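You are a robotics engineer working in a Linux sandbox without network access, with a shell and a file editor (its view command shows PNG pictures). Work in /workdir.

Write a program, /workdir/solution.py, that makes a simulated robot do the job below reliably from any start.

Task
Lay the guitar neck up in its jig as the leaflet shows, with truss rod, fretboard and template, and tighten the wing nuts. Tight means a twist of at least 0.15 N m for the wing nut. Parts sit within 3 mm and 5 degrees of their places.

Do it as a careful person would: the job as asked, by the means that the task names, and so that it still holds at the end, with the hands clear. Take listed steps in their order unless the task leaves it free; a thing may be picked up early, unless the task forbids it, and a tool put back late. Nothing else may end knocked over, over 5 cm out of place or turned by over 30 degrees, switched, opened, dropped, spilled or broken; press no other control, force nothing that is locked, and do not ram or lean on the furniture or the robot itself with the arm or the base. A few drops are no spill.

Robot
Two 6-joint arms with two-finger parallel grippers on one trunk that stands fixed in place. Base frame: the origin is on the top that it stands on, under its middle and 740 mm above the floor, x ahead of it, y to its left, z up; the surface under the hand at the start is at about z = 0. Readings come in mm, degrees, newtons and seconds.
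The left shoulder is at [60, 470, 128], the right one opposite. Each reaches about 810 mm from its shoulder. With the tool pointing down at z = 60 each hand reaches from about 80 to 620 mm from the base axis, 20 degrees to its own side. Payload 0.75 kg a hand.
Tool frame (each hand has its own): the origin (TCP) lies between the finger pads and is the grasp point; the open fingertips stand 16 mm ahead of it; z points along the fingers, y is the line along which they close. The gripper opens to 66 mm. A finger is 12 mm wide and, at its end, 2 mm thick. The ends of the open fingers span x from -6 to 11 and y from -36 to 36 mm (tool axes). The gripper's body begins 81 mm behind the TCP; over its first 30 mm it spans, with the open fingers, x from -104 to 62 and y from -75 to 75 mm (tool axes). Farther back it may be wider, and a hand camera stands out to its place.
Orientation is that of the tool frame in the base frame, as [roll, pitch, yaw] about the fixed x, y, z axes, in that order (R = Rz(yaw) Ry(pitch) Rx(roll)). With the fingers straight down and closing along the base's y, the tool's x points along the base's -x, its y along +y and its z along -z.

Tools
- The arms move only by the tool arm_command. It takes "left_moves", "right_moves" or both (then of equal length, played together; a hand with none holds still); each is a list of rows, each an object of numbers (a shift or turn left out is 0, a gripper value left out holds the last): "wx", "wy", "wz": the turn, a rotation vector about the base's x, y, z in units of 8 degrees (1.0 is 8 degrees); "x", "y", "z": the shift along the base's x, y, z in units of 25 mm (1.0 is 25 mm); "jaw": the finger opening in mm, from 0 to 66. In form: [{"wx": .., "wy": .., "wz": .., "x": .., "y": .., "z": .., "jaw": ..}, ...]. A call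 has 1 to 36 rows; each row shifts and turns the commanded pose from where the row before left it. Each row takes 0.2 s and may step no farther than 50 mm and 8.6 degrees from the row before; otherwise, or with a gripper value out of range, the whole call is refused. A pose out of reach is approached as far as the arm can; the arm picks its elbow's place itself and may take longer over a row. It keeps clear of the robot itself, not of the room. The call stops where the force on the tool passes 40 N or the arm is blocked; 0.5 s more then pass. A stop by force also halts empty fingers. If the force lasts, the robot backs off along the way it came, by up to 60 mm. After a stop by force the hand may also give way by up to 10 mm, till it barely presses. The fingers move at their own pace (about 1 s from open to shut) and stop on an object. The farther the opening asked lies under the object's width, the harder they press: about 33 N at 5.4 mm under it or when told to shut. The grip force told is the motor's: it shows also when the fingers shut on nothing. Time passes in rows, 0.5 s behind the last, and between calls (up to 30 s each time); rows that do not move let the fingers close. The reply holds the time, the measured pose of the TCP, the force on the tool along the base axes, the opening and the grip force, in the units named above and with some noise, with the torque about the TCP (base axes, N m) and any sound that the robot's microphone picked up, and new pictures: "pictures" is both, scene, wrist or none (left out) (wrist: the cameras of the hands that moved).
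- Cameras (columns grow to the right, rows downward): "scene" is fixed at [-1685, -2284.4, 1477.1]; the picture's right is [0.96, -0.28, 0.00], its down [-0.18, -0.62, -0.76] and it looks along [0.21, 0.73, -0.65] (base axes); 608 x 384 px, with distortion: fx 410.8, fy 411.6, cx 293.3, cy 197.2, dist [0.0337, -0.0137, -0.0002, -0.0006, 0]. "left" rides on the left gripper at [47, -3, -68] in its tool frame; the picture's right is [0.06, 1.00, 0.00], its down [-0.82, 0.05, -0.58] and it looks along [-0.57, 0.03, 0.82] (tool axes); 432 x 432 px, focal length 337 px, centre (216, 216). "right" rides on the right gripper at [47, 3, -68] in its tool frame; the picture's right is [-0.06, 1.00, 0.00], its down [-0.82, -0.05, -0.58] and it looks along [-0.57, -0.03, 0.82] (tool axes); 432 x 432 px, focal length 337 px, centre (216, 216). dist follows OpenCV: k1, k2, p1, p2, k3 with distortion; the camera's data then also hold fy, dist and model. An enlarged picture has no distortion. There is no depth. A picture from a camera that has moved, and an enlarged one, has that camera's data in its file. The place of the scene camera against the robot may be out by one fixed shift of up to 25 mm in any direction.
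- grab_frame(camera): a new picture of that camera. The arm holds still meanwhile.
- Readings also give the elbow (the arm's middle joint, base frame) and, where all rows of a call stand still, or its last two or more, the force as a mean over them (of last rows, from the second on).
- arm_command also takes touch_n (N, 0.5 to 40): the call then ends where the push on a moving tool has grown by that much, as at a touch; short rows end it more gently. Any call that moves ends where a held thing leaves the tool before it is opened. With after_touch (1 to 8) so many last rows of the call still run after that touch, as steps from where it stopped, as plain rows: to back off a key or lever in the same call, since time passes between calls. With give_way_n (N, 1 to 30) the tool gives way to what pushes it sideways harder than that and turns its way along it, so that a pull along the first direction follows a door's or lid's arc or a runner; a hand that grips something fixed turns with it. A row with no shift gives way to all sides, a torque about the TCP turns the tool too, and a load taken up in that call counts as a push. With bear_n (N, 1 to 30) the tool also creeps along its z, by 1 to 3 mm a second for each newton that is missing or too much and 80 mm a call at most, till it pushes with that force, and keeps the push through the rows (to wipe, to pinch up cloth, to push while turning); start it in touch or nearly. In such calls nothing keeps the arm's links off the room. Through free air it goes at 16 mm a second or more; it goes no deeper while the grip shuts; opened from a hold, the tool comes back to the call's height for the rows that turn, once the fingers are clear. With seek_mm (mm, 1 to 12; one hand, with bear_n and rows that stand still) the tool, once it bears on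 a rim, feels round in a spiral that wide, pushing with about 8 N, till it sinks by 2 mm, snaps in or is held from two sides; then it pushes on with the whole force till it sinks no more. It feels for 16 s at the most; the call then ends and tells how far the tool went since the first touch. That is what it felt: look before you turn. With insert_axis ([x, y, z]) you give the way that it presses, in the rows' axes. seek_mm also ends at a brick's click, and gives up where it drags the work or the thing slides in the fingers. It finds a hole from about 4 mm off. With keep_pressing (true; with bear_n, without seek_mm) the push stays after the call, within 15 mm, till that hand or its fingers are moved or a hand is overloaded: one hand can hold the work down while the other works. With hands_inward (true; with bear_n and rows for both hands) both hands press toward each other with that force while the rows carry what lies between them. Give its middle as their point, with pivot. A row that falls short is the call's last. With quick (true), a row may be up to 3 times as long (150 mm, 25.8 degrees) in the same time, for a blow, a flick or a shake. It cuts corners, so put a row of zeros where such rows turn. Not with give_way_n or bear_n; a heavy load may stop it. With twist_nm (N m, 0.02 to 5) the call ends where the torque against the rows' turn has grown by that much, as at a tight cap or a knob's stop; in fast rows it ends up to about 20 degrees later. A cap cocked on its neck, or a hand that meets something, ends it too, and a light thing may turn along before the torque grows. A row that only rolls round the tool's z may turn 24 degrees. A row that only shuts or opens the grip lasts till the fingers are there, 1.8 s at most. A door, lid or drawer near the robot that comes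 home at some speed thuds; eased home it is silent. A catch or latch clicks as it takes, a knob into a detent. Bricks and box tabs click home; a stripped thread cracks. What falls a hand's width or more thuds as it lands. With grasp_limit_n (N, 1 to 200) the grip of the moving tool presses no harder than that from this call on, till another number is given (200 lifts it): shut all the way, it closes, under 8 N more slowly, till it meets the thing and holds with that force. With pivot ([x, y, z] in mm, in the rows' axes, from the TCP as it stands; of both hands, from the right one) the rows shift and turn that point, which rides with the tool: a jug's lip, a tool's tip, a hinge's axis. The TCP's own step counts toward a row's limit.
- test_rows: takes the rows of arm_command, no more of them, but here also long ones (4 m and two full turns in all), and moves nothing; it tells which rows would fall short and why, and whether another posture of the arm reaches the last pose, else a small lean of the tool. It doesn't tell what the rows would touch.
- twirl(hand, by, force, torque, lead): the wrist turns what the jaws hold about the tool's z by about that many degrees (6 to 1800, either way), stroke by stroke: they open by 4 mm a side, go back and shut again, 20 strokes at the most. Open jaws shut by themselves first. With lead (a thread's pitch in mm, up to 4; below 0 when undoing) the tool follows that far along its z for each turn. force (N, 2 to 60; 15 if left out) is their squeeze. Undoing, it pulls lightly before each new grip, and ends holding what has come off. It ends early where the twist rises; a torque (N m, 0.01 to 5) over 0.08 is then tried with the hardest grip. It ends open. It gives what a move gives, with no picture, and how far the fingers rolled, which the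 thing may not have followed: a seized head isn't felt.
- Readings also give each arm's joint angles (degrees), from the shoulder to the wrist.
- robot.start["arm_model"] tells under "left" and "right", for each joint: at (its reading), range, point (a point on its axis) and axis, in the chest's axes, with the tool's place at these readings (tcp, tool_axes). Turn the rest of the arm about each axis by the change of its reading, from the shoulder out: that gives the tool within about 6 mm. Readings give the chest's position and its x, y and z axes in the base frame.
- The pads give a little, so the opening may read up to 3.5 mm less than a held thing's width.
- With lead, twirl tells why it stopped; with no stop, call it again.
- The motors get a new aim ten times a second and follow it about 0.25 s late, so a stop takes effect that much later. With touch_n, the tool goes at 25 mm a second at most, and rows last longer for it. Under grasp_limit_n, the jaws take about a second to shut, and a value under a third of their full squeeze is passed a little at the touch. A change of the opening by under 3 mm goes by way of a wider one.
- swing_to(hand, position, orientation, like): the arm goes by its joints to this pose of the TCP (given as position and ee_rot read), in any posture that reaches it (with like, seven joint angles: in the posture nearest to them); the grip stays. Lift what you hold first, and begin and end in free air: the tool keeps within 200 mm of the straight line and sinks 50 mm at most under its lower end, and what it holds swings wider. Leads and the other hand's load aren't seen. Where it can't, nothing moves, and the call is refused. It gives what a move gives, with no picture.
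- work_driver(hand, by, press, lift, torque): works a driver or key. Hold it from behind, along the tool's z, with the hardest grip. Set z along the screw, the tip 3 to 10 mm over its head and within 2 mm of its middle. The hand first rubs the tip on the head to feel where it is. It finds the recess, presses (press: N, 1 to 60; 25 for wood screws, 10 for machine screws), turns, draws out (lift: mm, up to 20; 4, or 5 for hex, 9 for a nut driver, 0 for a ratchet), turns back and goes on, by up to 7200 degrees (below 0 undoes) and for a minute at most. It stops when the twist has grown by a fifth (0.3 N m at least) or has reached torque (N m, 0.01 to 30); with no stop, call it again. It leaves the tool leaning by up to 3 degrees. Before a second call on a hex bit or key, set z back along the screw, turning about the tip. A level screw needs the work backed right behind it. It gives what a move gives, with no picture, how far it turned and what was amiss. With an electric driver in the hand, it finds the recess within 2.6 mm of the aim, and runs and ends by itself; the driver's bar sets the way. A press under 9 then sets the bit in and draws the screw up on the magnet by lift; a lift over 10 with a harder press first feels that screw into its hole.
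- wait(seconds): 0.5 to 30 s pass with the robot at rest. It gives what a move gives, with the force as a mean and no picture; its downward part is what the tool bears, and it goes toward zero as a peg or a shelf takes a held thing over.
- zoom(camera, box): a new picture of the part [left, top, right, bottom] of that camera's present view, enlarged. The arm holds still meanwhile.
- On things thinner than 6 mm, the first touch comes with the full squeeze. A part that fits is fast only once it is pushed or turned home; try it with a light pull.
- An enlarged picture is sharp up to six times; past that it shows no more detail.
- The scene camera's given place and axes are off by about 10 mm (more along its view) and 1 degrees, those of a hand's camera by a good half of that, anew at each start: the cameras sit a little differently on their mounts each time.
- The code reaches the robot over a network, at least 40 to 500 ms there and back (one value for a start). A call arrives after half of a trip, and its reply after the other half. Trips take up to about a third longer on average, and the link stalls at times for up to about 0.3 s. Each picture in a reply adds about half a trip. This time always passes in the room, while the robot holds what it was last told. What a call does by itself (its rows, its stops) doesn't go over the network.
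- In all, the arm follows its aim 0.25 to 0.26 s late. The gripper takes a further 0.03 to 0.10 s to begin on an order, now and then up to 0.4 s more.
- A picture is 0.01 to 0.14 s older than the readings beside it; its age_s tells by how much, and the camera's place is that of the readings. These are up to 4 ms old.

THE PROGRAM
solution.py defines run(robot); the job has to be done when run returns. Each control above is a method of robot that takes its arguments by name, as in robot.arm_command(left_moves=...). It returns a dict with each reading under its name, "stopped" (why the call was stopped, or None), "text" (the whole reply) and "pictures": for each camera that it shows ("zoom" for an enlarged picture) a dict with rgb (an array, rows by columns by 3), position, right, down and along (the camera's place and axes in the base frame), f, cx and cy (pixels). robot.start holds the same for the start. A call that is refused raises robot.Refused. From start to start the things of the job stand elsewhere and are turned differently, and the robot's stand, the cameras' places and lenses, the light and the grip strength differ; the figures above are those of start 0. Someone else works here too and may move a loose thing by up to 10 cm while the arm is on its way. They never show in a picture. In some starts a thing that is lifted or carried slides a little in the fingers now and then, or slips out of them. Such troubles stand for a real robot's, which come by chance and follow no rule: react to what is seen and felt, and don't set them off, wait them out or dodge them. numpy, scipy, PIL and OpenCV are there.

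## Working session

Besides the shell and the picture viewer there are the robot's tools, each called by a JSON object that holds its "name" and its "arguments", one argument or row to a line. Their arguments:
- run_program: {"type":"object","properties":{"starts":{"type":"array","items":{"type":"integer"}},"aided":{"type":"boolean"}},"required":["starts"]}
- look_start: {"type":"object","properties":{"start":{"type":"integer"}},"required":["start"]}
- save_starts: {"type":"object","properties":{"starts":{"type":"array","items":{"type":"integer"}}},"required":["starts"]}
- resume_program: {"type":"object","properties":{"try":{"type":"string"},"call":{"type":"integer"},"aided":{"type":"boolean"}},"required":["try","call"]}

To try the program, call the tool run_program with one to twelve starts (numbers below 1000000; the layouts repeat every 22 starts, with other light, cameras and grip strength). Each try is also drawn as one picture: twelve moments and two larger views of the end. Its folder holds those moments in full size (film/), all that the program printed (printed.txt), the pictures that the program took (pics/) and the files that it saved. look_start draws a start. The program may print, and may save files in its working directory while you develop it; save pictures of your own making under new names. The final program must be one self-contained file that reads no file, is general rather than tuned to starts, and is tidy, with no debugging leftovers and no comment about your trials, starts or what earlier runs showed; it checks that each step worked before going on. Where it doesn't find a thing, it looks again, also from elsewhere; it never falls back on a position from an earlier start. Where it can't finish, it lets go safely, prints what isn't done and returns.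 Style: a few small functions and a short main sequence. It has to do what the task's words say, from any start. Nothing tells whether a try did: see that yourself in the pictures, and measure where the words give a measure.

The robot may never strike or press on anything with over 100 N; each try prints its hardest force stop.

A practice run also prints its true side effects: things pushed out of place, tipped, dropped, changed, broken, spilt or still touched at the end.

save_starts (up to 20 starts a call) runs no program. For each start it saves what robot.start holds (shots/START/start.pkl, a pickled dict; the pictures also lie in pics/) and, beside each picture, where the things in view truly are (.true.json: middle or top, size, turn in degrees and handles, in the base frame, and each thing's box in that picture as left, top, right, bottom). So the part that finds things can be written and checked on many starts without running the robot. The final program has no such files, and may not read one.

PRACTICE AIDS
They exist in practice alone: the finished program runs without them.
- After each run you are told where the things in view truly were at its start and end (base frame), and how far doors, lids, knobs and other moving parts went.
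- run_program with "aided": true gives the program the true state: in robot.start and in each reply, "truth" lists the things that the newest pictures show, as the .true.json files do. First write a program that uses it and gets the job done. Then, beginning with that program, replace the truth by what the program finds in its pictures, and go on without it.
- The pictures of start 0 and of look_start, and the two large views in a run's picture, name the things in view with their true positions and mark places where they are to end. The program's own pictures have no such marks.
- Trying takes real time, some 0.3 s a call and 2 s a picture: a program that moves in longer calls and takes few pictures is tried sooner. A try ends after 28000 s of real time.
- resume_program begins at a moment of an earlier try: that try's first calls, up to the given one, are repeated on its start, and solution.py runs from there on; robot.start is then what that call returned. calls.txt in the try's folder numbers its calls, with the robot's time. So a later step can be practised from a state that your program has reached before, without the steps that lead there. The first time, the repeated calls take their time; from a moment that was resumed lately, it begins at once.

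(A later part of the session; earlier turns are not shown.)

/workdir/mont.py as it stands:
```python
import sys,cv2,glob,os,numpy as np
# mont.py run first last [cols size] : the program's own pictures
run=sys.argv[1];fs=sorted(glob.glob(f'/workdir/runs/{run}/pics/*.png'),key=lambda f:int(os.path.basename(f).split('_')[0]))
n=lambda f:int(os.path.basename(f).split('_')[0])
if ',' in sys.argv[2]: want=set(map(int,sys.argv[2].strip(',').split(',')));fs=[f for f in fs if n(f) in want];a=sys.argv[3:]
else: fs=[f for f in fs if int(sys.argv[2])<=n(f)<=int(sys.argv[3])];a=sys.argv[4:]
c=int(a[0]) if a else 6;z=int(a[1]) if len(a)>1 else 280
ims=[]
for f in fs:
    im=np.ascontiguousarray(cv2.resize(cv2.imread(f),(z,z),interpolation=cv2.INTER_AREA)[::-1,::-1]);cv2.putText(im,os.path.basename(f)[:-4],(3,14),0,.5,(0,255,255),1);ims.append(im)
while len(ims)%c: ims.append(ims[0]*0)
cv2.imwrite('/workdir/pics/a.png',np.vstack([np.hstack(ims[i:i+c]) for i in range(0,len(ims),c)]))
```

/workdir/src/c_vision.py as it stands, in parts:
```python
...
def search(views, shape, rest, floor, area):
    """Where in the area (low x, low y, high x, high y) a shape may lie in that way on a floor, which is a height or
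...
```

```bash
cd /workdir; cat src/b_shapes.py | sed -n 150,267p; ls dev
```

```text
    for x, y in PIN_HOLES:
        s.outline(circle(x - BOARD_X, y, 3.32), BOARD_THICK, 'brown', HOLE)
    for start, end, base, tip in INLAYS:
        s.outline([(start, tip), (end, base), (start, base)], BOARD_THICK, 'white')
        s.paint([(start + (end - start) / 3, y, BOARD_THICK) for y in (7, 14)], 'white', 2)
    s.paint_rims('brown', 60)
    return s


def template_shape():
    s = Shape()
    s.slab(TEMPLATE, 0, BOARD_THICK, 'white')
    s.solid(TEMPLATE, 0, BOARD_THICK)
    for x, y in ((-64, 0), (14, 10)):
        s.outline(circle(x, y, 6.4), BOARD_THICK, 'red')
        s.paint([(*p, BOARD_THICK) for p in circle(x, y, 4.7, 4)], 'red', 2)
    s.paint_rims('white', 50)
    return s


def bar_shape():
    s = Shape()
    s.lump(rectangle(0, 0, 24, 116), 0, BAR_THICK, 'orange')
    for y in (46, -46):
        s.outline(circle(0, y, 3.83), BAR_THICK, 'orange', HOLE)
    s.paint_rims('orange', 40, 4, 12)
    return s


def block_shape():
    s = Shape()
    s.slab(rectangle(0, 0, 32, 90), 0, BLOCK_THICK, 'pine')
    s.solid(rectangle(0, 0, 32, 90), 0, BLOCK_THICK)
    s.paint_rims('pine', 40, 4, 12)
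    return s


def pin_shape(shown=PIN_LENGTH):
    """A pin, or that much of its lower end."""
    s = Shape()
    s.cylinder((0, 0, 1.5), (0, 0, shown - 1.5), 3, 'brass')
    s.outline(circle(0, 0, 2.8, 24), .9, 'brass', depth=20)
    if shown == PIN_LENGTH:
        s.outline(circle(0, 0, 2.8, 24), PIN_LENGTH - .9, 'brass', depth=-20)
        s.solid(circle(0, 0, 2.8, 8), .5, PIN_LENGTH - .5)
    else:
        s.paint([(0, 0, -7), (0, 0, -10)], 'brass', -1.5)
        s.swell = .4
    s.paint([(0, 0, z) for z in range(2, shown, 2)], 'brass')
    s.paint([(*p, z) for p in circle(0, 0, 8, 6) for z in range(4, shown, 10)], 'brass', -.4)
    return s


def nut_shape():
    s = Shape()
    radius, height, bore = HUB
    s.lump(circle(0, 0, radius), 0, height, 'steel')
    s.outline(circle(0, 0, bore), height, 'steel', HOLE)
    for yaw in (0, 180):
        s.lump(WING, -1.75, 1.75, 'steel', skip=[len(WING) - 1], frame=rot('xz', [90, yaw]))
    s.paint([(0, 0, height - 1)], 'black', 5)
    s.paint([(*p, height) for p in circle(0, 0, 5.5, 6)], 'steel', .5)
    s.paint([(x * side, 0, z) for x, z in ((10, 10), (13, 13), (14.5, 17)) for side in (1, -1)], 'steel')
    s.paint([(x, y * side, 8) for x, y in ((-14, 13), (0, 17), (14, 13)) for side in (1, -1)], 'steel', -1)
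    s.paint([(26 * side, 0, 14) for side in (1, -1)], 'steel', -1)
    s.paint([(*p, 0) for p in circle(0, 0, 28, 8)], 'bench', .4)
    return s


def finger_shape(opening):
    """Both fingers in the tool's frame, with the edges that the hand's camera sees."""
    s = Shape()
    for side in (1, -1):
        ridge_tip, ridge, tip_near, tip_far, far, root = (np.array([x, (y + opening / 2) * side, z]) for x, y, z in (
            (7.4, 2.2, 17), (14.75, 17.5, -19), (6.45, 0, 17), (-2.35, 0, 17), (-19, 4.6, -29), (20, 6, -45)))
        s.line(ridge_tip, ridge, (0, 0, 1), 'black')
        s.line(tip_far, tip_near, (0, -side, 0), 'black')
        s.line(far, tip_far, (0, -side, 0), 'black')
        s.hull([ridge_tip, 2 * ridge - ridge_tip, tip_near, tip_far, 1.4 * far - .4 * tip_far, root])
    return s


SHAPES = dict(jig=jig_shape(), neck=neck_shape(), rod=rod_shape(), board=board_shape(), template=template_shape(),
              bar=bar_shape(), block=block_shape(), pin=pin_shape(), nut=nut_shape())
HELD_PIN = pin_shape(14)        # higher up it mirrors the fingers


def kind_of(part):
    return part.split()[0]


def tipped(kind, middle, axes, angles):
    """The pose of a part that is tipped by these angles, against the spot under its point at the height middle."""
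    T = pose([0, 0, 0], rot(axes, angles)) @ flat(0, 0, -middle)
    return raised(T, -apply(T, SHAPES[kind].edges[:, :3])[:, 2].min())


# How parts lie when they have fallen over, and how they may lean and still drop upright.
FALLEN = dict(nut=[tipped('nut', 10, 'zx', angles) for angles in ((18, 90), (-18, 90), (0, 120))],
              pin=[tipped('pin', 13, 'x', 90)], rod=[tipped('rod', 4.3, 'x', 90)], bar=[tipped('bar', 8, 'y', 90)])
LEANING = dict(nut=[tipped('nut', 0, 'x', angle) for angle in (10, 20, 30, 40)], pin=[],
               rod=[tipped('rod', 0, 'x', angle) for angle in (22, 158)], bar=[tipped('bar', 0, 'y', 42)])


def rests(part):
    """The ways in which a part can lie, upright first."""
    return [np.eye(4)] + FALLEN.get(kind_of(part), [])


def rest_of(part, T):
    return min(rests(part), key=lambda rest: tilt_of(T @ inv(rest)))


def footing(part, T):
    """The frame under a part that lies at T, with its z up whichever way the part lies."""
    return T @ inv(rest_of(part, T))


a1.py
a2.py
a3.py
a4.py
a5.py
a6.py
a7.py
a8.py
a9.py
align.py
b1.py
b2.py
b3.py
b4.py
ba.pkl
ba.py
base.py
c1.py
c10.py
c2.py
c3.py
c4.py
c5.py
c6.py
c7.py
c8.py
c9.py
cams.pkl
cmp.py
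cmp2.py
data.py
dbg.py
e1.py
e2.py
e3.py
e4.py
e5.py
e6.py
e7.py
fake.py
hf.py
lib.py
mast.pkl
n5.py
nuteval.py
nutres.pkl
nutset.pkl
nutset.py
nutshow.py
nz.py
obs.pkl
p1.py
p2.py
p3.py
p4.py
p5.py
plot.py
probe.pkl
probe2.pkl
r1.py
re98.py
reg.py
shapes0.py
starts.py
sv.py
sv0.pkl
sv1.pkl
sv10.pkl
sv2.pkl
sv3.pkl
sv4.pkl
sv5.pkl
sv6.pkl
sv7.pkl
sv8.pkl
sv9.pkl
t1.py
t10.py
t2.py
t3.py
t4.py
t5.py
t6.py
t6_0.pkl
t6_1.pkl
t7.py
t7_0.pkl
t7_1.pkl
t8.py
t9.py
tpl.npy
u1.py
u2.py
u3.py
u4.py
u5.py
u6.py
v1.py
v2.py
v3.py
v4.py
v5.py
vis.py
visits.pkl
w1.py
w2.py
w3.py
w4.py
w5.py
which.py
x1.py
x10.py
x11.py
x2.py
x3.py
x4.py
x5.py
x6.py
x7.py
x8.py
x9.py
y1.py
y2.py
y3.py
y4.py
z1.py
z2.py
z3.py
z4.py
z5.py
z6.py
z7.py
z8.py
```

```bash
cd /workdir; sed -n 545,585p runs/038_start113/calls.txt | cut -c1-200; ls runs/038_start113/pics | grep png | awk -F_ '$1>=580 && $1<=640' | tr '\n' ' '
```

```text
545 760.4 s swing_to
546 760.5 s zoom
547 762.5 s arm_command
548 762.6 s test_rows
549 763.6 s arm_command
550 765.2 s arm_command
551 765.4 s zoom
552 767.6 s arm_command
553 769.2 s arm_command
554 770.9 s arm_command
555 772.7 s arm_command
556 774.3 s arm_command
557 776.4 s arm_command
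558 777.8 s arm_command
559 780.7 s swing_to
560 780.8 s grab_frame
561 781.8 s swing_to
562 781.9 s grab_frame
563 782.8 s swing_to
564 783.0 s grab_frame
565 784.7 s swing_to
566 784.8 s zoom
567 786.3 s swing_to
568 786.5 s zoom
569 788.4 s swing_to
570 788.5 s zoom
571 790.2 s swing_to
572 790.3 s zoom
573 792.3 s swing_to
574 792.4 s zoom
575 794.5 s swing_to
576 794.6 s zoom
577 797.5 s swing_to
578 797.6 s zoom
579 799.5 s swing_to
580 799.6 s zoom
581 802.4 s swing_to
582 802.6 s grab_frame
583 804.8 s swing_to
584 804.9 s grab_frame
585 808.2 s swing_to
599_zoom.png 604_zoom.png 613_left.png 615_left.png 617_left.png 619_zoom.png 621_zoom.png 623_zoom.png 626_zoom.png 628_zoom.png 630_zoom.png 632_zoom.png 634_zoom.png 636_left.png 638_left.png 640_left.png 
```

```bash
cd /workdir; sed -n 520,546p runs/038_start113/calls.txt | cut -c1-200; ls runs/038_start113/pics | grep png | awk -F_ '$1>=555 && $1<=640' | sort -n | tr '\n' ' '; python3 mont.py 038_start113 575 621 4 400
```

```text
520 751.2 s test_rows
521 751.4 s test_rows
522 751.5 s test_rows
523 753.0 s arm_command
524 753.8 s swing_to
525 753.9 s zoom
526 755.8 s arm_command
527 756.0 s test_rows
528 756.1 s test_rows
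529 756.2 s test_rows
530 756.4 s test_rows
531 756.5 s test_rows
532 756.6 s test_rows
533 756.8 s test_rows
534 756.9 s test_rows
535 757.0 s test_rows
536 757.2 s test_rows
537 757.3 s test_rows
538 757.4 s test_rows
539 757.5 s test_rows
540 757.7 s test_rows
541 757.8 s test_rows
542 757.9 s test_rows
543 758.1 s test_rows
544 759.5 s arm_command
545 760.4 s swing_to
546 760.5 s zoom
563_zoom.png 578_zoom.png 599_zoom.png 604_zoom.png 613_left.png 615_left.png 617_left.png 619_zoom.png 621_zoom.png 623_zoom.png 626_zoom.png 628_zoom.png 630_zoom.png 632_zoom.png 634_zoom.png 636_left.png 638_left.png 640_left.png 
```

View /workdir/pics/a.png

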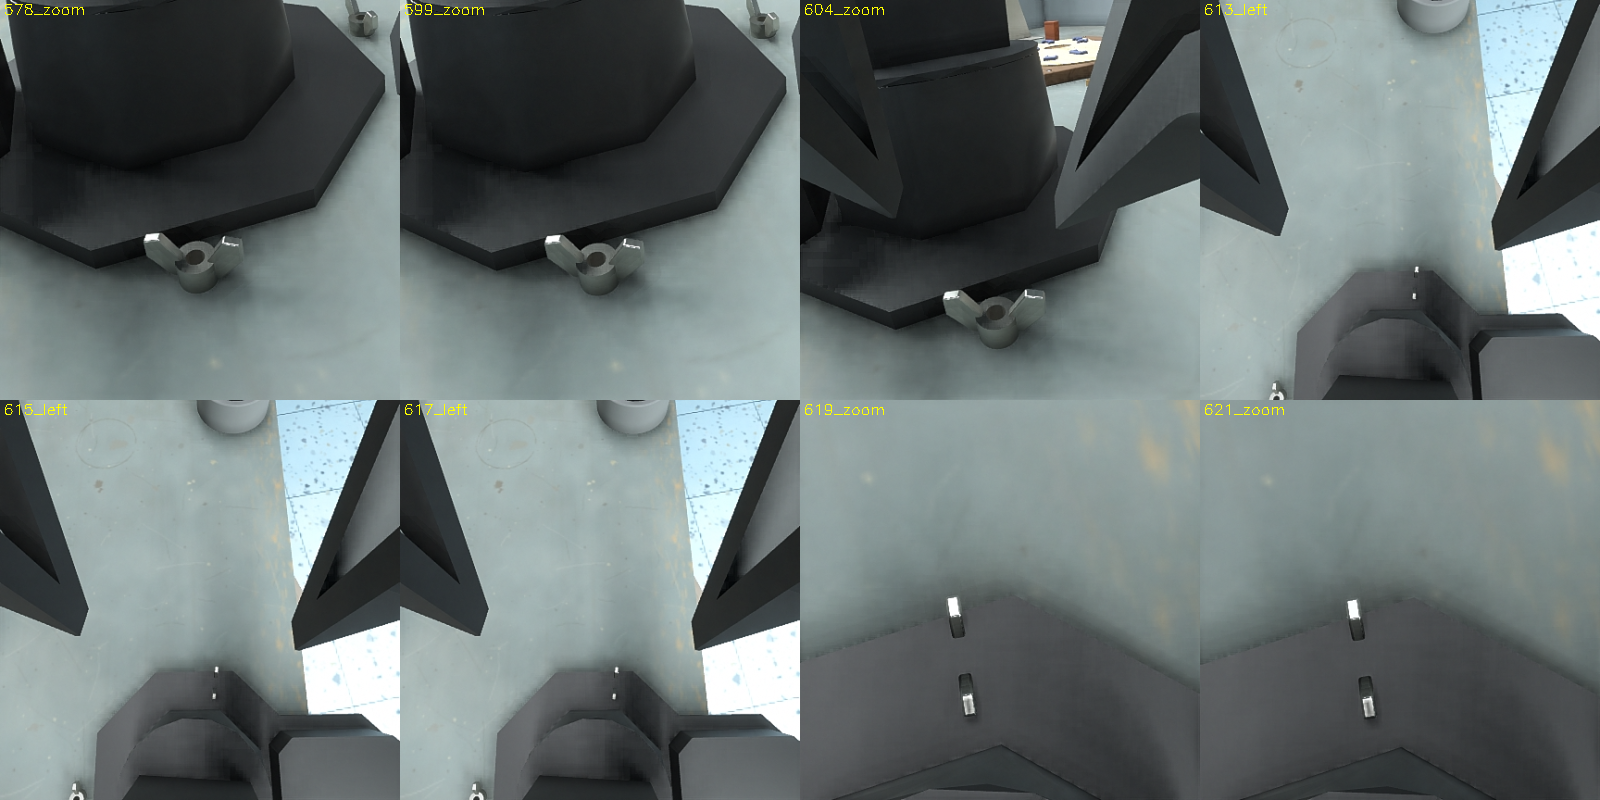

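```bash
cd /workdir; cat dev/dbg.py | head -150; grep -n "nut" runs/035_start91/printed.txt | head -40 | cut -c1-220
```

```text
# ================================================================ development only
import pickle, time, traceback, os, sys
np.set_printoptions(precision=2, suppress=True, linewidth=200)
cv2.setNumThreads(1)
LOG = dict(n=0, t=0, pics=0)
def say(*a): print(f"[{LOG['n']} {LOG['t']:.0f}s]", *a, flush=True)
def deg(d): return np.r_[d[:3], np.degrees(d[3:])]
def short(T): return f'({T[0,3]:.1f},{T[1,3]:.1f},{T[2,3]:.1f} yaw {yaw_of(T):.2f} tilt {tilt_of(T):.2f})'
class Spy:
    def __init__(s, robot): s.robot, s.start, s.Refused = robot, robot.start, robot.Refused; s.last = robot.start
    def __getattr__(s, name):
        def call(**k):
            try: r = getattr(s.robot, name)(**k)
            except s.robot.Refused as e: LOG['n'] += 1; say('REFUSED', name, str(e)[:200]); raise
            LOG['n'] += 1; LOG['t'] = r.get('time', LOG['t'])
            if 'left_position' in r: s.last = r
            if r.get('truth'): LOG['truth'] = r['truth']
            extra = [l for l in r.get('text', '').split('\n') if l and not l.startswith(('time', 'left_', 'right_', 'left joints', 'right joints', 'chest', 'truth', 'stops so far'))] if name not in ('grab_frame', 'zoom', 'test_rows') else []
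            if r.get('stopped') or extra: say('NOTE', name, r.get('stopped'), ' / '.join(extra)[:300])
            return r
        return call
def overlay(w, pic, z=1., text=''):
    im = cv2.resize(pic.rgb, None, fx=z, fy=z, interpolation=cv2.INTER_CUBIC)
    for n in w.parts() + [pic.hand]:
        sh = pic.fingers if n in SIDE else SHAPES[kind_of(n)]
        px, nm, sl, col, dk = visible_edges(pic, sh, w.relative(n, (pic.hand, 'camera'))[0], [] if n in SIDE else w.solids(pic, n))
        if not len(px): continue
        m, o, _ = find_edges(pic, px, nm, col, dk, 3); ok = ((m > .15) & (abs(o) < 1.5)).any(1)
        for u, g in zip(px, ok): cv2.circle(im, tuple(np.int32(u * z * 8 - 4)), 6, (0, 255, 0) if g else (255, 0, 255), -1, cv2.LINE_AA, 3)
    im = np.ascontiguousarray(im[::-1, ::-1]); cv2.putText(im, text, (3, 12), 0, .42, (255, 255, 0), 1); return im
def wrap(owner, name, after):
    old = owner[name] if isinstance(owner, dict) else getattr(owner, name)
    def new(*a, **k):
        r = old(*a, **k); after(r, *a, **k); return r
    if isinstance(owner, dict): owner[name] = new
    else: setattr(owner, name, new)
def _develop(p, arm, data): p.rgb = data['rgb']; p.raw = (data, arm.opening, arm.bench); p.fresh = True
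wrap(Arm, 'develop', _develop)
NAMES = dict(neck='routed neck', rod='truss rod', board='drilled', template='peghead', bar='clamp bar', block='pin block', pin='locating', nut='wing nut')
def true_of(arm, part):
    c = arm.world[part][:3, 3]; ts = [t for t in LOG.get('truth') or [] if t['name'].startswith(NAMES[kind_of(part)])]
    if not ts: return ''
    t = min(ts, key=lambda t: norm(np.array(t['centre']) - c)); return f"TRUE {part} {t['centre']} yaw {t['yaw']} tilt {t['tilt']} z {t['foot_top_z']} est {short(arm.world[part])}"
def _see(w, picture, parts=None):
    if not getattr(picture, 'fresh', False): return _old_see(w, picture, parts)
    snap = w.snapshot(); r = _old_see(w, picture, parts); tag = f"{LOG['n']:04d}"
    os.makedirs('looks', exist_ok=True)
    if parts is None: pickle.dump((snap, picture.raw, picture.hand, picture.joints), open(f"looks/{tag}.pkl", 'wb'))
    cv2.imwrite(f"looks/{tag}.jpg", overlay(w, picture, 1.25, f"{LOG['n']} {picture.hand}")[..., ::-1])
    held = [f'{n} in hand moved {deg(twist_to(w.value[n], snap[0][n]))}' for n in w.parts() if w.parent[n] in SIDE]
    say('look' if parts is None else 'relook', picture.hand, ' '.join(f'{n}:{v:.2f}' for n, v in r.items() if v is not None), *held)
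    return r
_old_see = World.see; World.see = _see
def _unfresh(old):
    def new(world, arms, pictures, *a):
        for p in pictures: p.fresh = False
        if len(pictures) == 1: os.makedirs('looks', exist_ok=True); pickle.dump((world.snapshot(), pictures[0].raw, pictures[0].hand, pictures[0].joints), open(f"looks/{LOG['n']:04d}.pkl", 'wb')); cv2.imwrite(f"looks/{LOG['n']:04d}.jpg", pictures[0].rgb[::-1, ::-1, ::-1])
        return old(world, arms, pictures, *a)
    return new
locate = _unfresh(locate)
wrap(Arm, 'inspect', lambda r, arm, part, *a, **k: LOG.get('truth') and say('   ', true_of(arm, part)))
TRIES = []
wrap(Arm, 'send', lambda r, arm, *a, **k: TRIES.append(arm.tool))
_old_settle = Arm.settle
def _settle(arm, T, tolerance, radius=0, tries=4):
    TRIES.clear(); r = _old_settle(arm, T, tolerance, radius, tries)
    say('settle', arm.hand, deg(twist_to(T, arm.tool)), 'lag', arm.lag)
    if tolerance < .5: say('TRIES', arm.load, ' '.join('%.1f,%.1f,%.1f' % (*twist_to(T, X)[:2], twist_to(T, X)[5] * radius) for X in TRIES))
    return r
Arm.settle = _settle
def state(arm):
    l = arm.robot.last; h = arm.hand
    return f"tool {arm.tool[:3,3]} give {deg(twist_to(arm.chain.forward(arm.world.joints[h] - arm.lag)[0], arm.chain.forward(arm.aim)[0]))} F {l[h+'_wrist_force']} M {l[h+'_moment']} w {arm.opening}"
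wrap(Arm, 'lower', lambda r, arm, d, **k: say(f'lower {d:.1f}', state(arm)))
wrap(Arm, 'set_jaw', lambda r, arm, o: say(f'jaw {o}', state(arm)))
G = globals()
wrap(Arm, 'seek', lambda r, arm, *a: say('SOUGHT', state(arm)))
wrap(G, 'close_in', lambda r, w, way, part: say('close in', r, deg(twist_to(inv(way.arm.tool) @ w[part], inv(way.leaning)))))
wrap(G, 'search', lambda r, *a: say('search', ' '.join(f'{s:.2f}:{T[0,3]:.0f},{T[1,3]:.0f},{yaw_of(T):.0f}' for s, T in r[:6])))
wrap(G, 'survey', lambda r, *a: pickle.dump([(p.raw, p.hand, p.joints) for p in r] + [a[0][0].robot.start], open(f"survey_{LOG['n']}.pkl", 'wb')))
wrap(G, 'locate', lambda r, w, arms, p, parts, *a: say('locate', *[f'{n} {short(w[n])}' for n in parts if n not in r], 'MISSING' * bool(r), *r))
wrap(G, 'plan', lambda r, w, arms, part, *a, **k: say('plan', part, short(w[part]), r and (r.arm.hand, r.hold.width, short(r.leaning @ DOWN), short(r.target))))
wrap(G, 'take', lambda r, w, arms, way, part: say('TAKEN', part))
wrap(G, 'insert', lambda r, w, arm, part, seat, feel: say('INSERT', part, r, deg(twist_to(w.relative(part, seat.base)[0], seat.pose))))
wrap(Arm, 'lift', lambda r, arm, d, **k: say(f'lift {d:.1f}', state(arm)))
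_assume = World.assume
def assume(w, name, to, T, dev):
    if to not in SIDE: say('found at', name, deg(twist_to(w.relative(name, to)[0], T)))
    _assume(w, name, to, T, dev)
World.assume = assume
wrap(G, 'is_seated', lambda r, w, arm, part, seat: say('SEATED', part, r, deg(twist_to(w.value[part], seat.pose))))
wrap(G, 'fit_in', lambda r, w, arms, part, seat: checkpoint(w, arms, part))
wrap(G, 'fit_rod', lambda r, w, arms, part, seat: checkpoint(w, arms, part))
wrap(G, 'rub', lambda r, w, arms, part: say('RUBBED'))
wrap(G, 'put_down', lambda r, w, arm, part, place: say('SET DOWN', part, short(w[part]), 'wanted', short(place)))
wrap(STEPS, 'finding the parts', lambda r, w, arms: checkpoint(w, arms, 'survey'))
wrap(G, 'find_again', lambda r, w, arms, part: say('FOUND AGAIN', part, short(w[part]), true_of(arms[0], part)))
wrap(G, 'guesses', lambda r, w, p, part, *a: say('guesses', part, *[short(T) for T in r[:5]]))
wrap(G, 'visit', lambda r, w, arms, part, poses: say('VISIT', part, r))
wrap(G, 'fit_best', lambda r, w, p, part, poses, ways: say('FIT BEST', part, r, [round(tilt_of(T)) for T in ways]))
def _mishap(s, *a): Exception.__init__(s, *a); say('MISHAP', type(s).__name__, *a, 'in', ' < '.join(f.name for f in traceback.extract_stack()[-2::-1] if f.name not in ('new', 'expect', '<lambda>'))[:110])
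Mishap.__init__ = _mishap
def _quiet(old):
    def new(world, pictures, part):
        for p in pictures: p.fresh = False
        return old(world, pictures, part)
    return new
World.see_again = _quiet(World.see_again)
def rstate(arm): return state(arm) + f' roll {arm.roll:.1f}'
wrap(G, 'sweep', lambda r, *a: say('sweep', f'{r[0]:.2f}', r[1], r[2] is not None and short(r[2])))
wrap(G, 'turn_nut', lambda r, w, arm, nut, torque, **k: say('TURN', nut, torque, r, f'z {w.value[nut][2,3] - NUT_DOWN:.1f}', rstate(arm)))
wrap(G, 'sits_on_stud', lambda r, w, arm, nut: say('ON STUD', nut, r, f'z {w.value[nut][2,3] - NUT_DOWN:.1f}', true_of(arm, BARS[int(np.argmin([norm(w[b][:3,3] - w[nut][:3,3]) for b in BARS]))]) if LOG.get('truth') else ''))
wrap(G, 'start_nut', lambda r, w, arms, nut, seat: checkpoint(w, arms, 'started ' + nut))
wrap(G, 'tighten', lambda r, w, arms, arm, nut: checkpoint(w, arms, f'TIGHT {nut} {r}'))
wrap(G, 'preview', lambda r, w, arms, seat: say('neck at', deg(twist_to(w.value['neck'], NECK_SEAT.pose))))
def _see_nut(r, w, picture, nut, *a, **k):
    c = apply(w.relative(nut, (picture.hand, 'camera'))[0], (0, 0, 10)); u = picture.project(c); z = 400 / (60 * picture.f / c[2])
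    im = cv2.warpAffine(picture.rgb, np.array([[z, 0, 200 - z * (u[0] - .5) - .5], [0, z, 200 - z * (u[1] - .5) - .5]]), (400, 400), flags=cv2.INTER_CUBIC)
    for v in visible_edges(picture, SHAPES['nut'], w.relative(nut, (picture.hand, 'camera'))[0], w.solids(picture, nut))[0]: cv2.circle(im, tuple(np.int32(((v - u) * z + 199.5) * 8)), 8, (0, 255, 0) if r else (255, 0, 255), -1, cv2.LINE_AA, 3)
    im = np.ascontiguousarray(im[::-1, ::-1]); cv2.putText(im, f"{LOG['n']} {nut}", (3, 12), 0, .42, (255, 255, 0), 1)
    os.makedirs('nuts', exist_ok=True); cv2.imwrite(f"nuts/{LOG['n']:04d}.jpg", im[..., ::-1]); say('   nut', r, w.parent[nut], short(w.value[nut] if w.parent[nut] not in SIDE else DOWN @ w.value[nut]))
wrap(World, 'see_nut', _see_nut)
def checkpoint(world, arms, tag):
    pickle.dump((world.snapshot(), arms[0].robot.start, [{k: v for k, v in a.__dict__.items() if k not in ('robot', 'world', 'chain', 'hold')} for a in arms], dict(LOG), arms[0].world.homes), open(f"cp_{LOG['n']}.pkl", 'wb'))
    say('CHECKPOINT', tag, f'cpu {time.process_time():.0f}')
def begin(robot, resume=None):
    robot = Spy(robot)
    if resume: snap, robot.start, states, log, homes = pickle.load(open(resume, 'rb')); LOG.update(log)
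    pickle.dump([robot.start], open('start.pkl', 'wb'))
    chains = {hand: Chain(robot.start, hand) for hand in SIDE}
    world = World(chains, {hand: chains[hand].home for hand in SIDE}); arms = [Arm(robot, world, hand) for hand in SIDE]
    if resume:
        world.restore(snap); world.homes = {k: v if isinstance(v, list) else [v] for k, v in homes.items()}
        for a, s in zip(arms, states): a.__dict__.update(s)
    return world, arms
19:[24 40s]    nut True None (458.1,551.1,0.0 yaw 139.29 tilt 0.00)
20:[24 40s] VISIT nut 0 True
23:[26 42s]    nut True None (279.6,446.4,0.0 yaw 1.93 tilt 0.00)
24:[26 42s] VISIT nut 1 True
27:[28 44s]    nut True None (175.2,489.5,-0.0 yaw 90.54 tilt 0.00)
28:[28 44s] VISIT nut 2 True
31:[30 47s]    nut True None (49.8,350.2,-0.0 yaw -24.29 tilt 0.00)
32:[30 47s] VISIT nut 3 True
33:[30 47s] locate nut 0 (458.1,551.1,0.0 yaw 139.29 tilt 0.00) nut 1 (279.6,446.4,0.0 yaw 1.93 tilt 0.00) nut 2 (175.3,489.6,-0.0 yaw 90.54 tilt 0.00) nut 3 (49.8,350.2,-0.0 yaw -24.29 tilt 0.00) 
341:[329 488s] plan nut 0 (457.6,551.4,-0.0 yaw 139.29 tilt 0.00) ('left', 14.2, '(-1.0,0.0,16.5 yaw 180.00 tilt 0.00)', '(411.0,270.6,68.0 yaw -89.94 tilt 0.03)')
342:[329 488s] plan nut 1 (279.7,446.7,0.0 yaw 1.93 tilt 0.00) ('left', 14.2, '(1.0,0.0,16.5 yaw 0.00 tilt 0.00)', '(411.0,270.6,68.0 yaw 90.06 tilt 0.03)')
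343:[329 488s] plan nut 2 (175.0,489.6,-0.0 yaw 90.54 tilt 0.00) None
344:[329 488s] plan nut 3 (50.0,350.9,-0.0 yaw -24.29 tilt 0.00) None
345:[329 488s] plan nut 1 (279.7,446.7,0.0 yaw 1.93 tilt 0.00) ('left', 14.2, '(1.0,0.0,16.5 yaw 0.00 tilt 0.00)', '(411.0,270.6,68.0 yaw 90.06 tilt 0.03)')
348:[332 492s]    nut True None (279.9,447.0,0.0 yaw 1.93 tilt 0.00)
349:[332 492s]     TRUE nut 1 [283.0, 446.0, 9.0] yaw -177.0 tilt 0 z [0.0, 18.0] est (279.9,447.0,0.0 yaw 1.93 tilt 0.00)
354:[335 496s]    nut True None (279.6,447.0,-0.0 yaw 1.93 tilt 0.00)
355:[335 496s]     TRUE nut 1 [283.0, 446.0, 9.0] yaw -177.0 tilt 0 z [0.0, 18.0] est (279.6,447.0,-0.0 yaw 1.93 tilt 0.00)
362:[341 506s]    nut True None (279.5,446.7,-0.0 yaw 1.93 tilt 0.00)
363:[341 506s]     TRUE nut 1 [283.0, 446.0, 9.0] yaw -177.0 tilt 0 z [0.0, 18.0] est (279.5,446.7,-0.0 yaw 1.93 tilt 0.00)
367:[343 510s] TAKEN nut 1
368:[347 516s] look left jig:0.93 neck:1.00 board:0.93 bar 1:0.78 nut 1 in hand moved [ 0.01  0.   -0.01 -0.    0.01  0.  ]
370:[347 516s]    nut True left (-0.5,0.2,-16.5 yaw -0.06 tilt 0.22)
371:[347 516s]     TRUE nut 1 [414.0, 270.0, 109.0] yaw -89.0 tilt 1 z [100.0, 118.0] est (410.6,271.0,99.8 yaw 90.18 tilt 0.47)
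373:[350 519s] look left jig:0.74 neck:1.00 board:1.00 bar 1:1.00 nut 1 in hand moved [-0. -0. -0. -0. -0. -0.]
375:[350 519s]    nut True left (-0.5,0.2,-16.5 yaw -0.06 tilt 0.23)
376:[350 519s]     TRUE nut 1 [414.0, 269.0, 92.0] yaw -89.0 tilt 0 z [83.0, 101.0] est (410.8,269.0,83.0 yaw 89.90 tilt 0.04)
377:[351 519s] look left jig:1.00 neck:1.00 board:1.00 bar 1:0.68 nut 1 in hand moved [ 0. -0.  0. -0. -0. -0.]
379:[351 519s]    nut True left (-0.3,0.0,-16.5 yaw -0.05 tilt 0.16)
380:[351 519s]     TRUE nut 1 [414.0, 269.0, 92.0] yaw -89.0 tilt 0 z [83.0, 101.0] est (410.9,269.2,82.8 yaw 89.90 tilt 0.08)
382:[357 531s] TRIES nut 1 -1.1,0.3,-0.0 3.1,0.0,0.0 0.0,-0.5,0.0 0.8,0.0,-0.0 -1.6,-0.2,0.0 -0.5,-0.0,-0.0
385:[359 534s] INSERT nut 1 True [-0.21 -0.06 -0.41  0.04  0.2   0.17]
386:[360 537s] TURN nut 1 0.2 False z 5.6 tool [410.02 270.9   83.38] give [-0.61 -0.42  3.99 -0.19 -0.1   0.65] F [-3.5, 2.4, 12.4] M [0.12, 0.04, 0.06] w 13.4 roll 154.7
388:[363 545s] TURN nut 1 0.2 False z 5.1 tool [410.32 270.82  83.49] give [-0.83  0.17  0.8  -0.12  0.03  1.14] F [1.7, 1.7, 9.4] M [0.13, 0.13, 0.08] w 13.4 roll 154.1
390:[366 553s] TURN nut 1 0.2 False z 4.6 tool [411.02 271.01  84.35] give [ 0.37  0.37  1.1  -0.05 -0.17  1.45] F [1.7, 0.6, 4.2] M [0.05, 0.15, 0.07] w 13.3 roll 154.0
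392:[369 562s] TURN nut 1 0.2 False z 4.1 tool [410.92 270.92  83.37] give [ 0.48  1.37 -1.7  -0.15 -0.08  0.46] F [-1.4, 0.6, 1.1] M [-0.01, -0.07, 0.06] w 13.3 roll 154.6
394:[373 571s] TURN nut 1 0.2 False z 3.6 tool [410.62 270.93  81.4 ] give [ 0.04  1.21 -2.46  0.09  0.2   1.25] F [-0.6, 2.5, 0.7] M [-0.1, -0.06, 0.08] w 12.4 roll 154.1
396:[378 583s] TURN nut 1 0.2 False z 3.1 tool [410.52 271.02  83.38] give [-0.35  0.04 -1.04 -0.05  0.01  1.21] F [0.5, 1.7, 1.0] M [-0.01, -0.14, 0.06] w 12.3 roll 154.3
398:[383 594s] TURN nut 1 0.2 False z 2.6 tool [411.22 270.81  82.38] give [-0.3  -0.91 -1.98 -0.13  0.07  1.17] F [2.3, -0.8, 0.3] M [-0.02, 0.16, 0.1] w 12.3 roll 154.2
400:[386 603s] TURN nut 1 0.2 False z 2.1 tool [411.52 270.92  83.17] give [ 1.57  0.37 -1.29 -0.15 -0.07  1.12] F [0.0, 0.9, 1.0] M [0.09, -0.03, 0.04] w 12.5 roll 154.6
```

```bash
cd /workdir; cat > dev/holdtab.py <<'E'
import re, glob, numpy as np, collections
rows=[]
for f in sorted(glob.glob('runs/0[23]*_start*/printed.txt')):
    run=f.split('/')[1]
    if run<'026': continue
    last=None
    for l in open(f):
        m=re.search(r"plan (nut \d) \(([-\d.]+),([-\d.]+),([-\d.]+) yaw ([-\d.]+) tilt ([-\d.]+)\) \('(\w+)', ([\d.]+), '\(([-\d.]+),([-\d.]+),([-\d.]+) yaw ([-\d.]+) tilt ([-\d.]+)\)",l)
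        if m: last=m.groups(); continue
        if last and ('TAKEN nut' in l or ('MISHAP' in l and ('take' in l or 'fetch' in l))):
            x,y=float(last[1]),float(last[2]); r=np.hypot(x-60,abs(y)-470); rad=np.degrees(np.arctan2(abs(y)-470,x-60))
            off=(float(last[4])-rad)%180-90
            rows.append((float(last[7]),run,round(r),round(off),last[5],last[8:],l.split(']')[1].strip()[:60])); last=None
c=collections.Counter((r[0],r[6][:5]) for r in rows); print(c)
for r in sorted(rows):
    if r[0] in (34,3.5): print(r)
E
python3 dev/holdtab.py
```

```text
Counter({(14.2, 'TAKEN'): 354, (14.2, 'MISHA'): 14, (34.0, 'TAKEN'): 10, (3.5, 'TAKEN'): 10, (34.0, 'MISHA'): 8, (3.5, 'MISHA'): 1, (33.0, 'TAKEN'): 1})
(3.5, '028_start3', 121, -18, '0.00', ('-19.9', '6.3', '25.0', '-0.00', '47.44'), 'TAKEN nut 3')
(3.5, '028_start3', 484, 8, '0.00', ('12.0', '4.6', '25.7', '180.00', '20.00'), 'MISHAP Mishap is not where it was in make_sure < take < fetc')
(3.5, '028_start3', 485, -22, '0.00', ('-14.0', '-6.3', '24.9', '180.00', '28.00'), 'TAKEN nut 3')
(3.5, '028_start3', 485, 7, '0.00', ('12.0', '0.0', '26.5', '180.00', '0.00'), 'TAKEN nut 3')
(3.5, '028_start3', 486, -23, '0.00', ('14.0', '-6.3', '24.9', '0.00', '28.00'), 'TAKEN nut 3')
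(3.5, '029_start25', 116, -28, '0.00', ('20.4', '-4.6', '25.6', '180.00', '43.96'), 'TAKEN nut 3')
(3.5, '029_start34', 491, 77, '0.00', ('-12.0', '-1.4', '26.4', '0.00', '6.00'), 'TAKEN nut 3')
(3.5, '031_start56', 493, 77, '0.00', ('-16.6', '-2.8', '26.9', '-0.00', '23.20'), 'TAKEN nut 3')
(3.5, '032_start69', 116, -28, '0.00', ('20.4', '-4.6', '25.6', '180.00', '43.96'), 'TAKEN nut 3')
(3.5, '034_start78', 491, 85, '0.00', ('-12.0', '0.0', '26.5', '0.00', '0.00'), 'TAKEN nut 3')
(3.5, '035_start91', 119, -19, '0.00', ('14.1', '-6.3', '25.5', '180.00', '29.60'), 'TAKEN nut 3')
(34.0, '026_start0', 135, 15, '0.00', ('-0.8', '-3.8', '26.7', '-102.00', '10.00'), 'TAKEN nut 2')
(34.0, '026_start3', 118, -22, '0.00', ('-1.9', '8.9', '25.8', '102.00', '30.00'), 'MISHAP Slipped slips from the fingers in arrive < send < set')
(34.0, '027_start3', 118, -21, '0.00', ('2.1', '-7.4', '27.0', '-85.00', '30.54'), 'MISHAP Mishap is hard to get at in take < fetch < pick_for <')
(34.0, '027_start3', 118, -19, '0.00', ('0.5', '-5.5', '26.5', '-85.00', '20.00'), 'MISHAP Mishap is hard to get at in take < fetch < pick_for <')
(34.0, '027_start3', 119, -21, '0.00', ('3.3', '-5.2', '28.6', '-85.00', '23.20'), 'MISHAP Mishap is hard to get at in take < fetch < pick_for <')
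(34.0, '027_start3', 119, -19, '0.00', ('-0.5', '5.5', '26.5', '95.00', '20.00'), 'MISHAP Mishap is hard to get at in take < fetch < pick_for <')
(34.0, '027_start3', 119, -19, '0.00', ('-0.8', '9.4', '24.9', '95.00', '40.00'), 'MISHAP Mishap is hard to get at in take < fetch < pick_for <')
(34.0, '027_start3', 119, -19, '0.00', ('-2.8', '5.7', '29.0', '-90.00', '32.10'), 'MISHAP Mishap is hard to get at in take < fetch < pick_for <')
(34.0, '027_start3', 119, -19, '0.00', ('0.7', '7.7', '27.0', '95.00', '30.54'), 'MISHAP Mishap is hard to get at in take < fetch < pick_for <')
(34.0, '029_start24', 150, 27, '0.00', ('-0.5', '-5.5', '26.5', '-95.00', '20.00'), 'TAKEN nut 1')
(34.0, '029_start25', 118, -3, '0.00', ('-0.0', '-7.6', '25.9', '-90.00', '30.00'), 'TAKEN nut 2')
(34.0, '029_start35', 147, -3, '0.00', ('0.0', '3.3', '26.7', '90.00', '10.00'), 'TAKEN nut 0')
(34.0, '030_start38', 145, 20, '0.00', ('-0.0', '-5.6', '26.5', '-90.00', '20.00'), 'TAKEN nut 2')
(34.0, '032_start57', 148, -4, '0.00', ('-0.0', '-3.3', '26.7', '-90.00', '10.00'), 'TAKEN nut 0')
(34.0, '032_start69', 118, -2, '0.00', ('-0.0', '-7.6', '25.9', '-90.00', '30.00'), 'TAKEN nut 2')
(34.0, '034_start79', 147, -2, '0.00', ('0.0', '3.3', '26.7', '90.00', '10.00'), 'TAKEN nut 1')
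(34.0, '035_start88', 135, 19, '0.00', ('-0.5', '-5.5', '26.5', '-95.00', '20.00'), 'TAKEN nut 2')
(34.0, '035_start91', 117, -9, '0.00', ('0.7', '-7.6', '25.9', '-85.00', '30.00'), 'TAKEN nut 2')
```

```bash
cd /workdir; cut -d' ' -f4- runs/027_start3/calls.txt runs/038_start113/calls.txt | sed 's/[0-9.]\+/N/g' | sort | uniq -c | sort -rn | head -20 | cut -c1-250; grep -n -B14 -A3 "MISHAP" runs/026_start3/printed.txt | grep -v "sweep\|look" | cut -c1-260 | tail -32
```

```text
    728 arm_command
    289 swing_to
    221 grab_frame
    134 zoom
     61 test_rows
480-[439 851s] plan nut 3 (50.0,352.5,0.0 yaw 153.21 tilt 0.00) None
481-[439 851s] plan nut 3 (50.0,352.5,0.0 yaw 153.21 tilt 0.00) ('left', 34, '(-1.9,8.9,25.8 yaw 102.00 tilt 30.00)', '(200.0,0.0,0.0 yaw 150.00 tilt 0.00)')
484-[441 855s]    nut True None (49.0,350.7,-0.0 yaw 157.21 tilt 0.00)
485-[441 855s]     TRUE nut 3 [53.0, 353.0, 9.0] yaw -24.0 tilt 0 z [0.0, 18.0] est (49.0,350.7,-0.0 yaw 157.21 tilt 0.00)
486-[442 858s] jaw 44 tool [ 27.87 273.38 148.78] give [-1.24 -1.3  -1.18  0.57  0.    0.04] F [-0.2, -5.4, 0.6] M [0.01, 0.06, -0.06] w 43.9
489-[444 860s]    nut True None (49.1,350.9,-0.0 yaw 157.21 tilt 0.00)
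490-[444 860s]     TRUE nut 3 [53.0, 353.0, 9.0] yaw -24.0 tilt 0 z [0.0, 18.0] est (49.1,350.9,-0.0 yaw 157.21 tilt 0.00)
491-[446 864s] settle left [ 0.14  0.21 -0.29 -0.04 -0.1  -0.11] lag [-0.18 -0.12 -0.02 -0.08  0.07 -0.2 ]
492-[447 866s] lower 12.9 tool [ 46.86 341.06  25.31] give [-0.43 -0.73 -0.82  0.01  0.03  0.14] F [0.9, -1.1, 2.3] M [0.03, -0.01, -0.08] w 43.9
493-[447 866s] close in True [ 1.09  0.38  0.08 -0.18 -0.02  0.16]
494:[448 868s] MISHAP Slipped slips from the fingers in arrive < send < set_jaw < take < fetch < pick_for < start_nut < persist < fit_nuts < run < <module> < _run_cod
495:[448 868s] MISHAP Mishap cannot be gripped in take < fetch < pick_for < start_nut < persist < fit_nuts < run < <module> < _run_code < _run_module_as_main
496-[449 870s] jaw 44 tool [ 46.84 342.35  24.72] give [-0.43  0.57 -1.41  0.23  0.06  0.18] F [-0.9, -0.8, 0.6] M [-0.1, 0.0, 0.0] w 43.6
497-[450 872s] lift 45.0 tool [ 46.74 339.29  71.41] give [-0.18  5.11 -4.74  1.35 -0.27  0.16] F [-0.4, 1.0, -3.5] M [-0.07, -0.06, 0.02] w 43.6
```

```bash
cd /workdir; cat dev/fake.py | head -80; cat dev/x4.py; sed -n 1,60p src/a_geometry.py | grep -n "def \|^[A-Z]"; grep -n "^HUB\|^WING" -A2 src/b_shapes.py
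```

```text
# dry run against a crude stand-in robot, only to catch coding errors before a real try
import runpy,pickle,sys,os,numpy as np
os.makedirs('/tmp/fake',exist_ok=True);os.chdir('/tmp/fake')
S=runpy.run_path('/workdir/solution.py');G=S['run'].__globals__;globals().update({k:v for k,v in G.items() if not k.startswith('__')})
class Refused(Exception): pass
class Fake:
    Refused=Refused
    def __init__(s):
        s.start=pickle.load(open('/workdir/shots/0/start.pkl','rb'));s.ch={h:Chain(s.start,h) for h in SIDE};s.q={h:s.ch[h].home.copy() for h in SIDE};s.w={h:66 for h in SIDE};s.t=0;s.width=6
    def reply(s):
        r=dict(stopped=None,text='',time=s.t,pictures={})
        for h in SIDE:
            T=s.ch[h].forward(s.q[h])[0];r.update({h+'_position':T[:3,3],h+'_ee_rot':Rotation.from_matrix(T[:3,:3]).as_euler('xyz',degrees=True),h+'_joint angles':np.insert(s.q[h],2,0),h+'_width':s.w[h],h+'_wrist_force':[0,0,0],h+'_moment':[0,0,0]})
        return r
    def arm_command(s,**k):
        for h in SIDE:
            rows=k.get(h+'_moves',[]);assert len(rows)<=36
            for r in rows:
                d=np.array([r.get(a,0) for a in('x','y','z','wx','wy','wz')])*np.r_[[25]*3,[np.radians(8)]*3];m=3 if k.get('quick') else 1
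                assert norm(d[:3])<50*m and np.degrees(norm(d[3:]))<8.6*m,d
                s.q[h],miss=s.ch[h].inverse(moved(s.ch[h].forward(s.q[h])[0],d),s.q[h]);s.t+=.2
                if miss>1 or abs(s.q[h][5])>175: print('FAKE miss',miss,s.q[h])
                if 'jaw' in r: s.w[h]=max(r['jaw'],s.width);s.t+=.5
        s.t+=.8;r=s.reply()
        if 'twist_nm' in k:
            s.n=getattr(s,'n',0)+1
            if s.n>41 and (s.n%2 or k['twist_nm']>.25): r['stopped']='the torque grew'
        return r
    def test_rows(s,**k): assert len(list(k.values())[0])<=36;return dict(text='ok')
    def twirl(s,**k): return s.reply()
    def swing_to(s,hand,position,orientation,like): s.q[hand]=np.array(like)[JOINTS];s.t+=2;return s.reply()
    def grab_frame(s,camera,key=None):
        C=s.ch[camera].forward(s.q[camera])[0]@given_mount(camera);p=dict(s.start['pictures'][camera]);p.update(position=C[:3,3],right=C[:3,0],down=C[:3,1],along=C[:3,2]);s.t+=1;return dict(pictures={key or camera:p},text='')
    def zoom(s,camera,box): assert min(box)>=0 and max(box)<=432;return s.grab_frame(camera,'zoom')
R=Fake()
L={'0':dict(jig=(368,165,-90),neck=(237,136,-89),board=(536,351,-90),rod=(473,351,-90),template=(486,-149,-90),block=(378,-266,-69),bar0=(626,-204,58),bar1=(515,47,-86),nut0=(348,555,33),nut1=(402,608,105),nut2=(190,330,0),nut3=(75,620,40)),
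'1':dict(jig=(368,-35,-90),neck=(145,-12,89),board=(536,150,-90),rod=(473,150,-90),template=(560,-380,-69),block=(233,-484,-100),bar0=(658,-300,155),bar1=(260,-146,178),nut0=(608,231,64),nut1=(185,500,105),nut2=(301,410,0),nut3=(75,620,40))}[sys.argv[1]]
def locate(w,arms,p,parts,*a,**k):
    for part in parts:
        if part not in w.parts(): x,y,a=L[part.replace(' ','')];w.put(part,flat(x,y,LIES_AT.get(part,0),a),spread(1,1))
    return []
G['locate']=locate;World.see_nut=lambda *a,**k:True;World.see=lambda s,p,parts=None:{n:1. for n in s.parts()};World.match=lambda *a:1.;G['overlay']=lambda *a:np.zeros((4,4,3),np.uint8)
_t=G['take']
def take(w,a,way,part): R.width=way.hold.width;return _t(w,a,way,part)
G['take']=take
if len(sys.argv)>2: G['which']=lambda r:int(sys.argv[2])
S['run'](R)
def run(robot):
    world, arms = begin(robot)
    try:
        for name, step in STEPS.items(): step(world, arms)
        say('ALL DONE')
    except Exception: traceback.print_exc()
    for arm in arms: free_hand(world, arm); arm.park()
    print('.' * 2400)
3:The hand cameras match edge models of the parts. One Kalman filter holds the places of the parts, on the bench
18:SIDE = {'left': 1, 'right': -1}
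33:def expect(condition, complaint):
40:def rot(axes, degrees):
44:def pose(position, turn=np.eye(3)):
50:def flat(x, y, z, yaw=0):
54:def raised(T, height):
58:def yaw_of(T):
91:WING = [(7, 2), (12, 5), (17, 13.5), (16.5, 18), (11.5, 18), (5, 10)]
92:HUB = (7.1, 9.9, 3.1)
93-
94-
```

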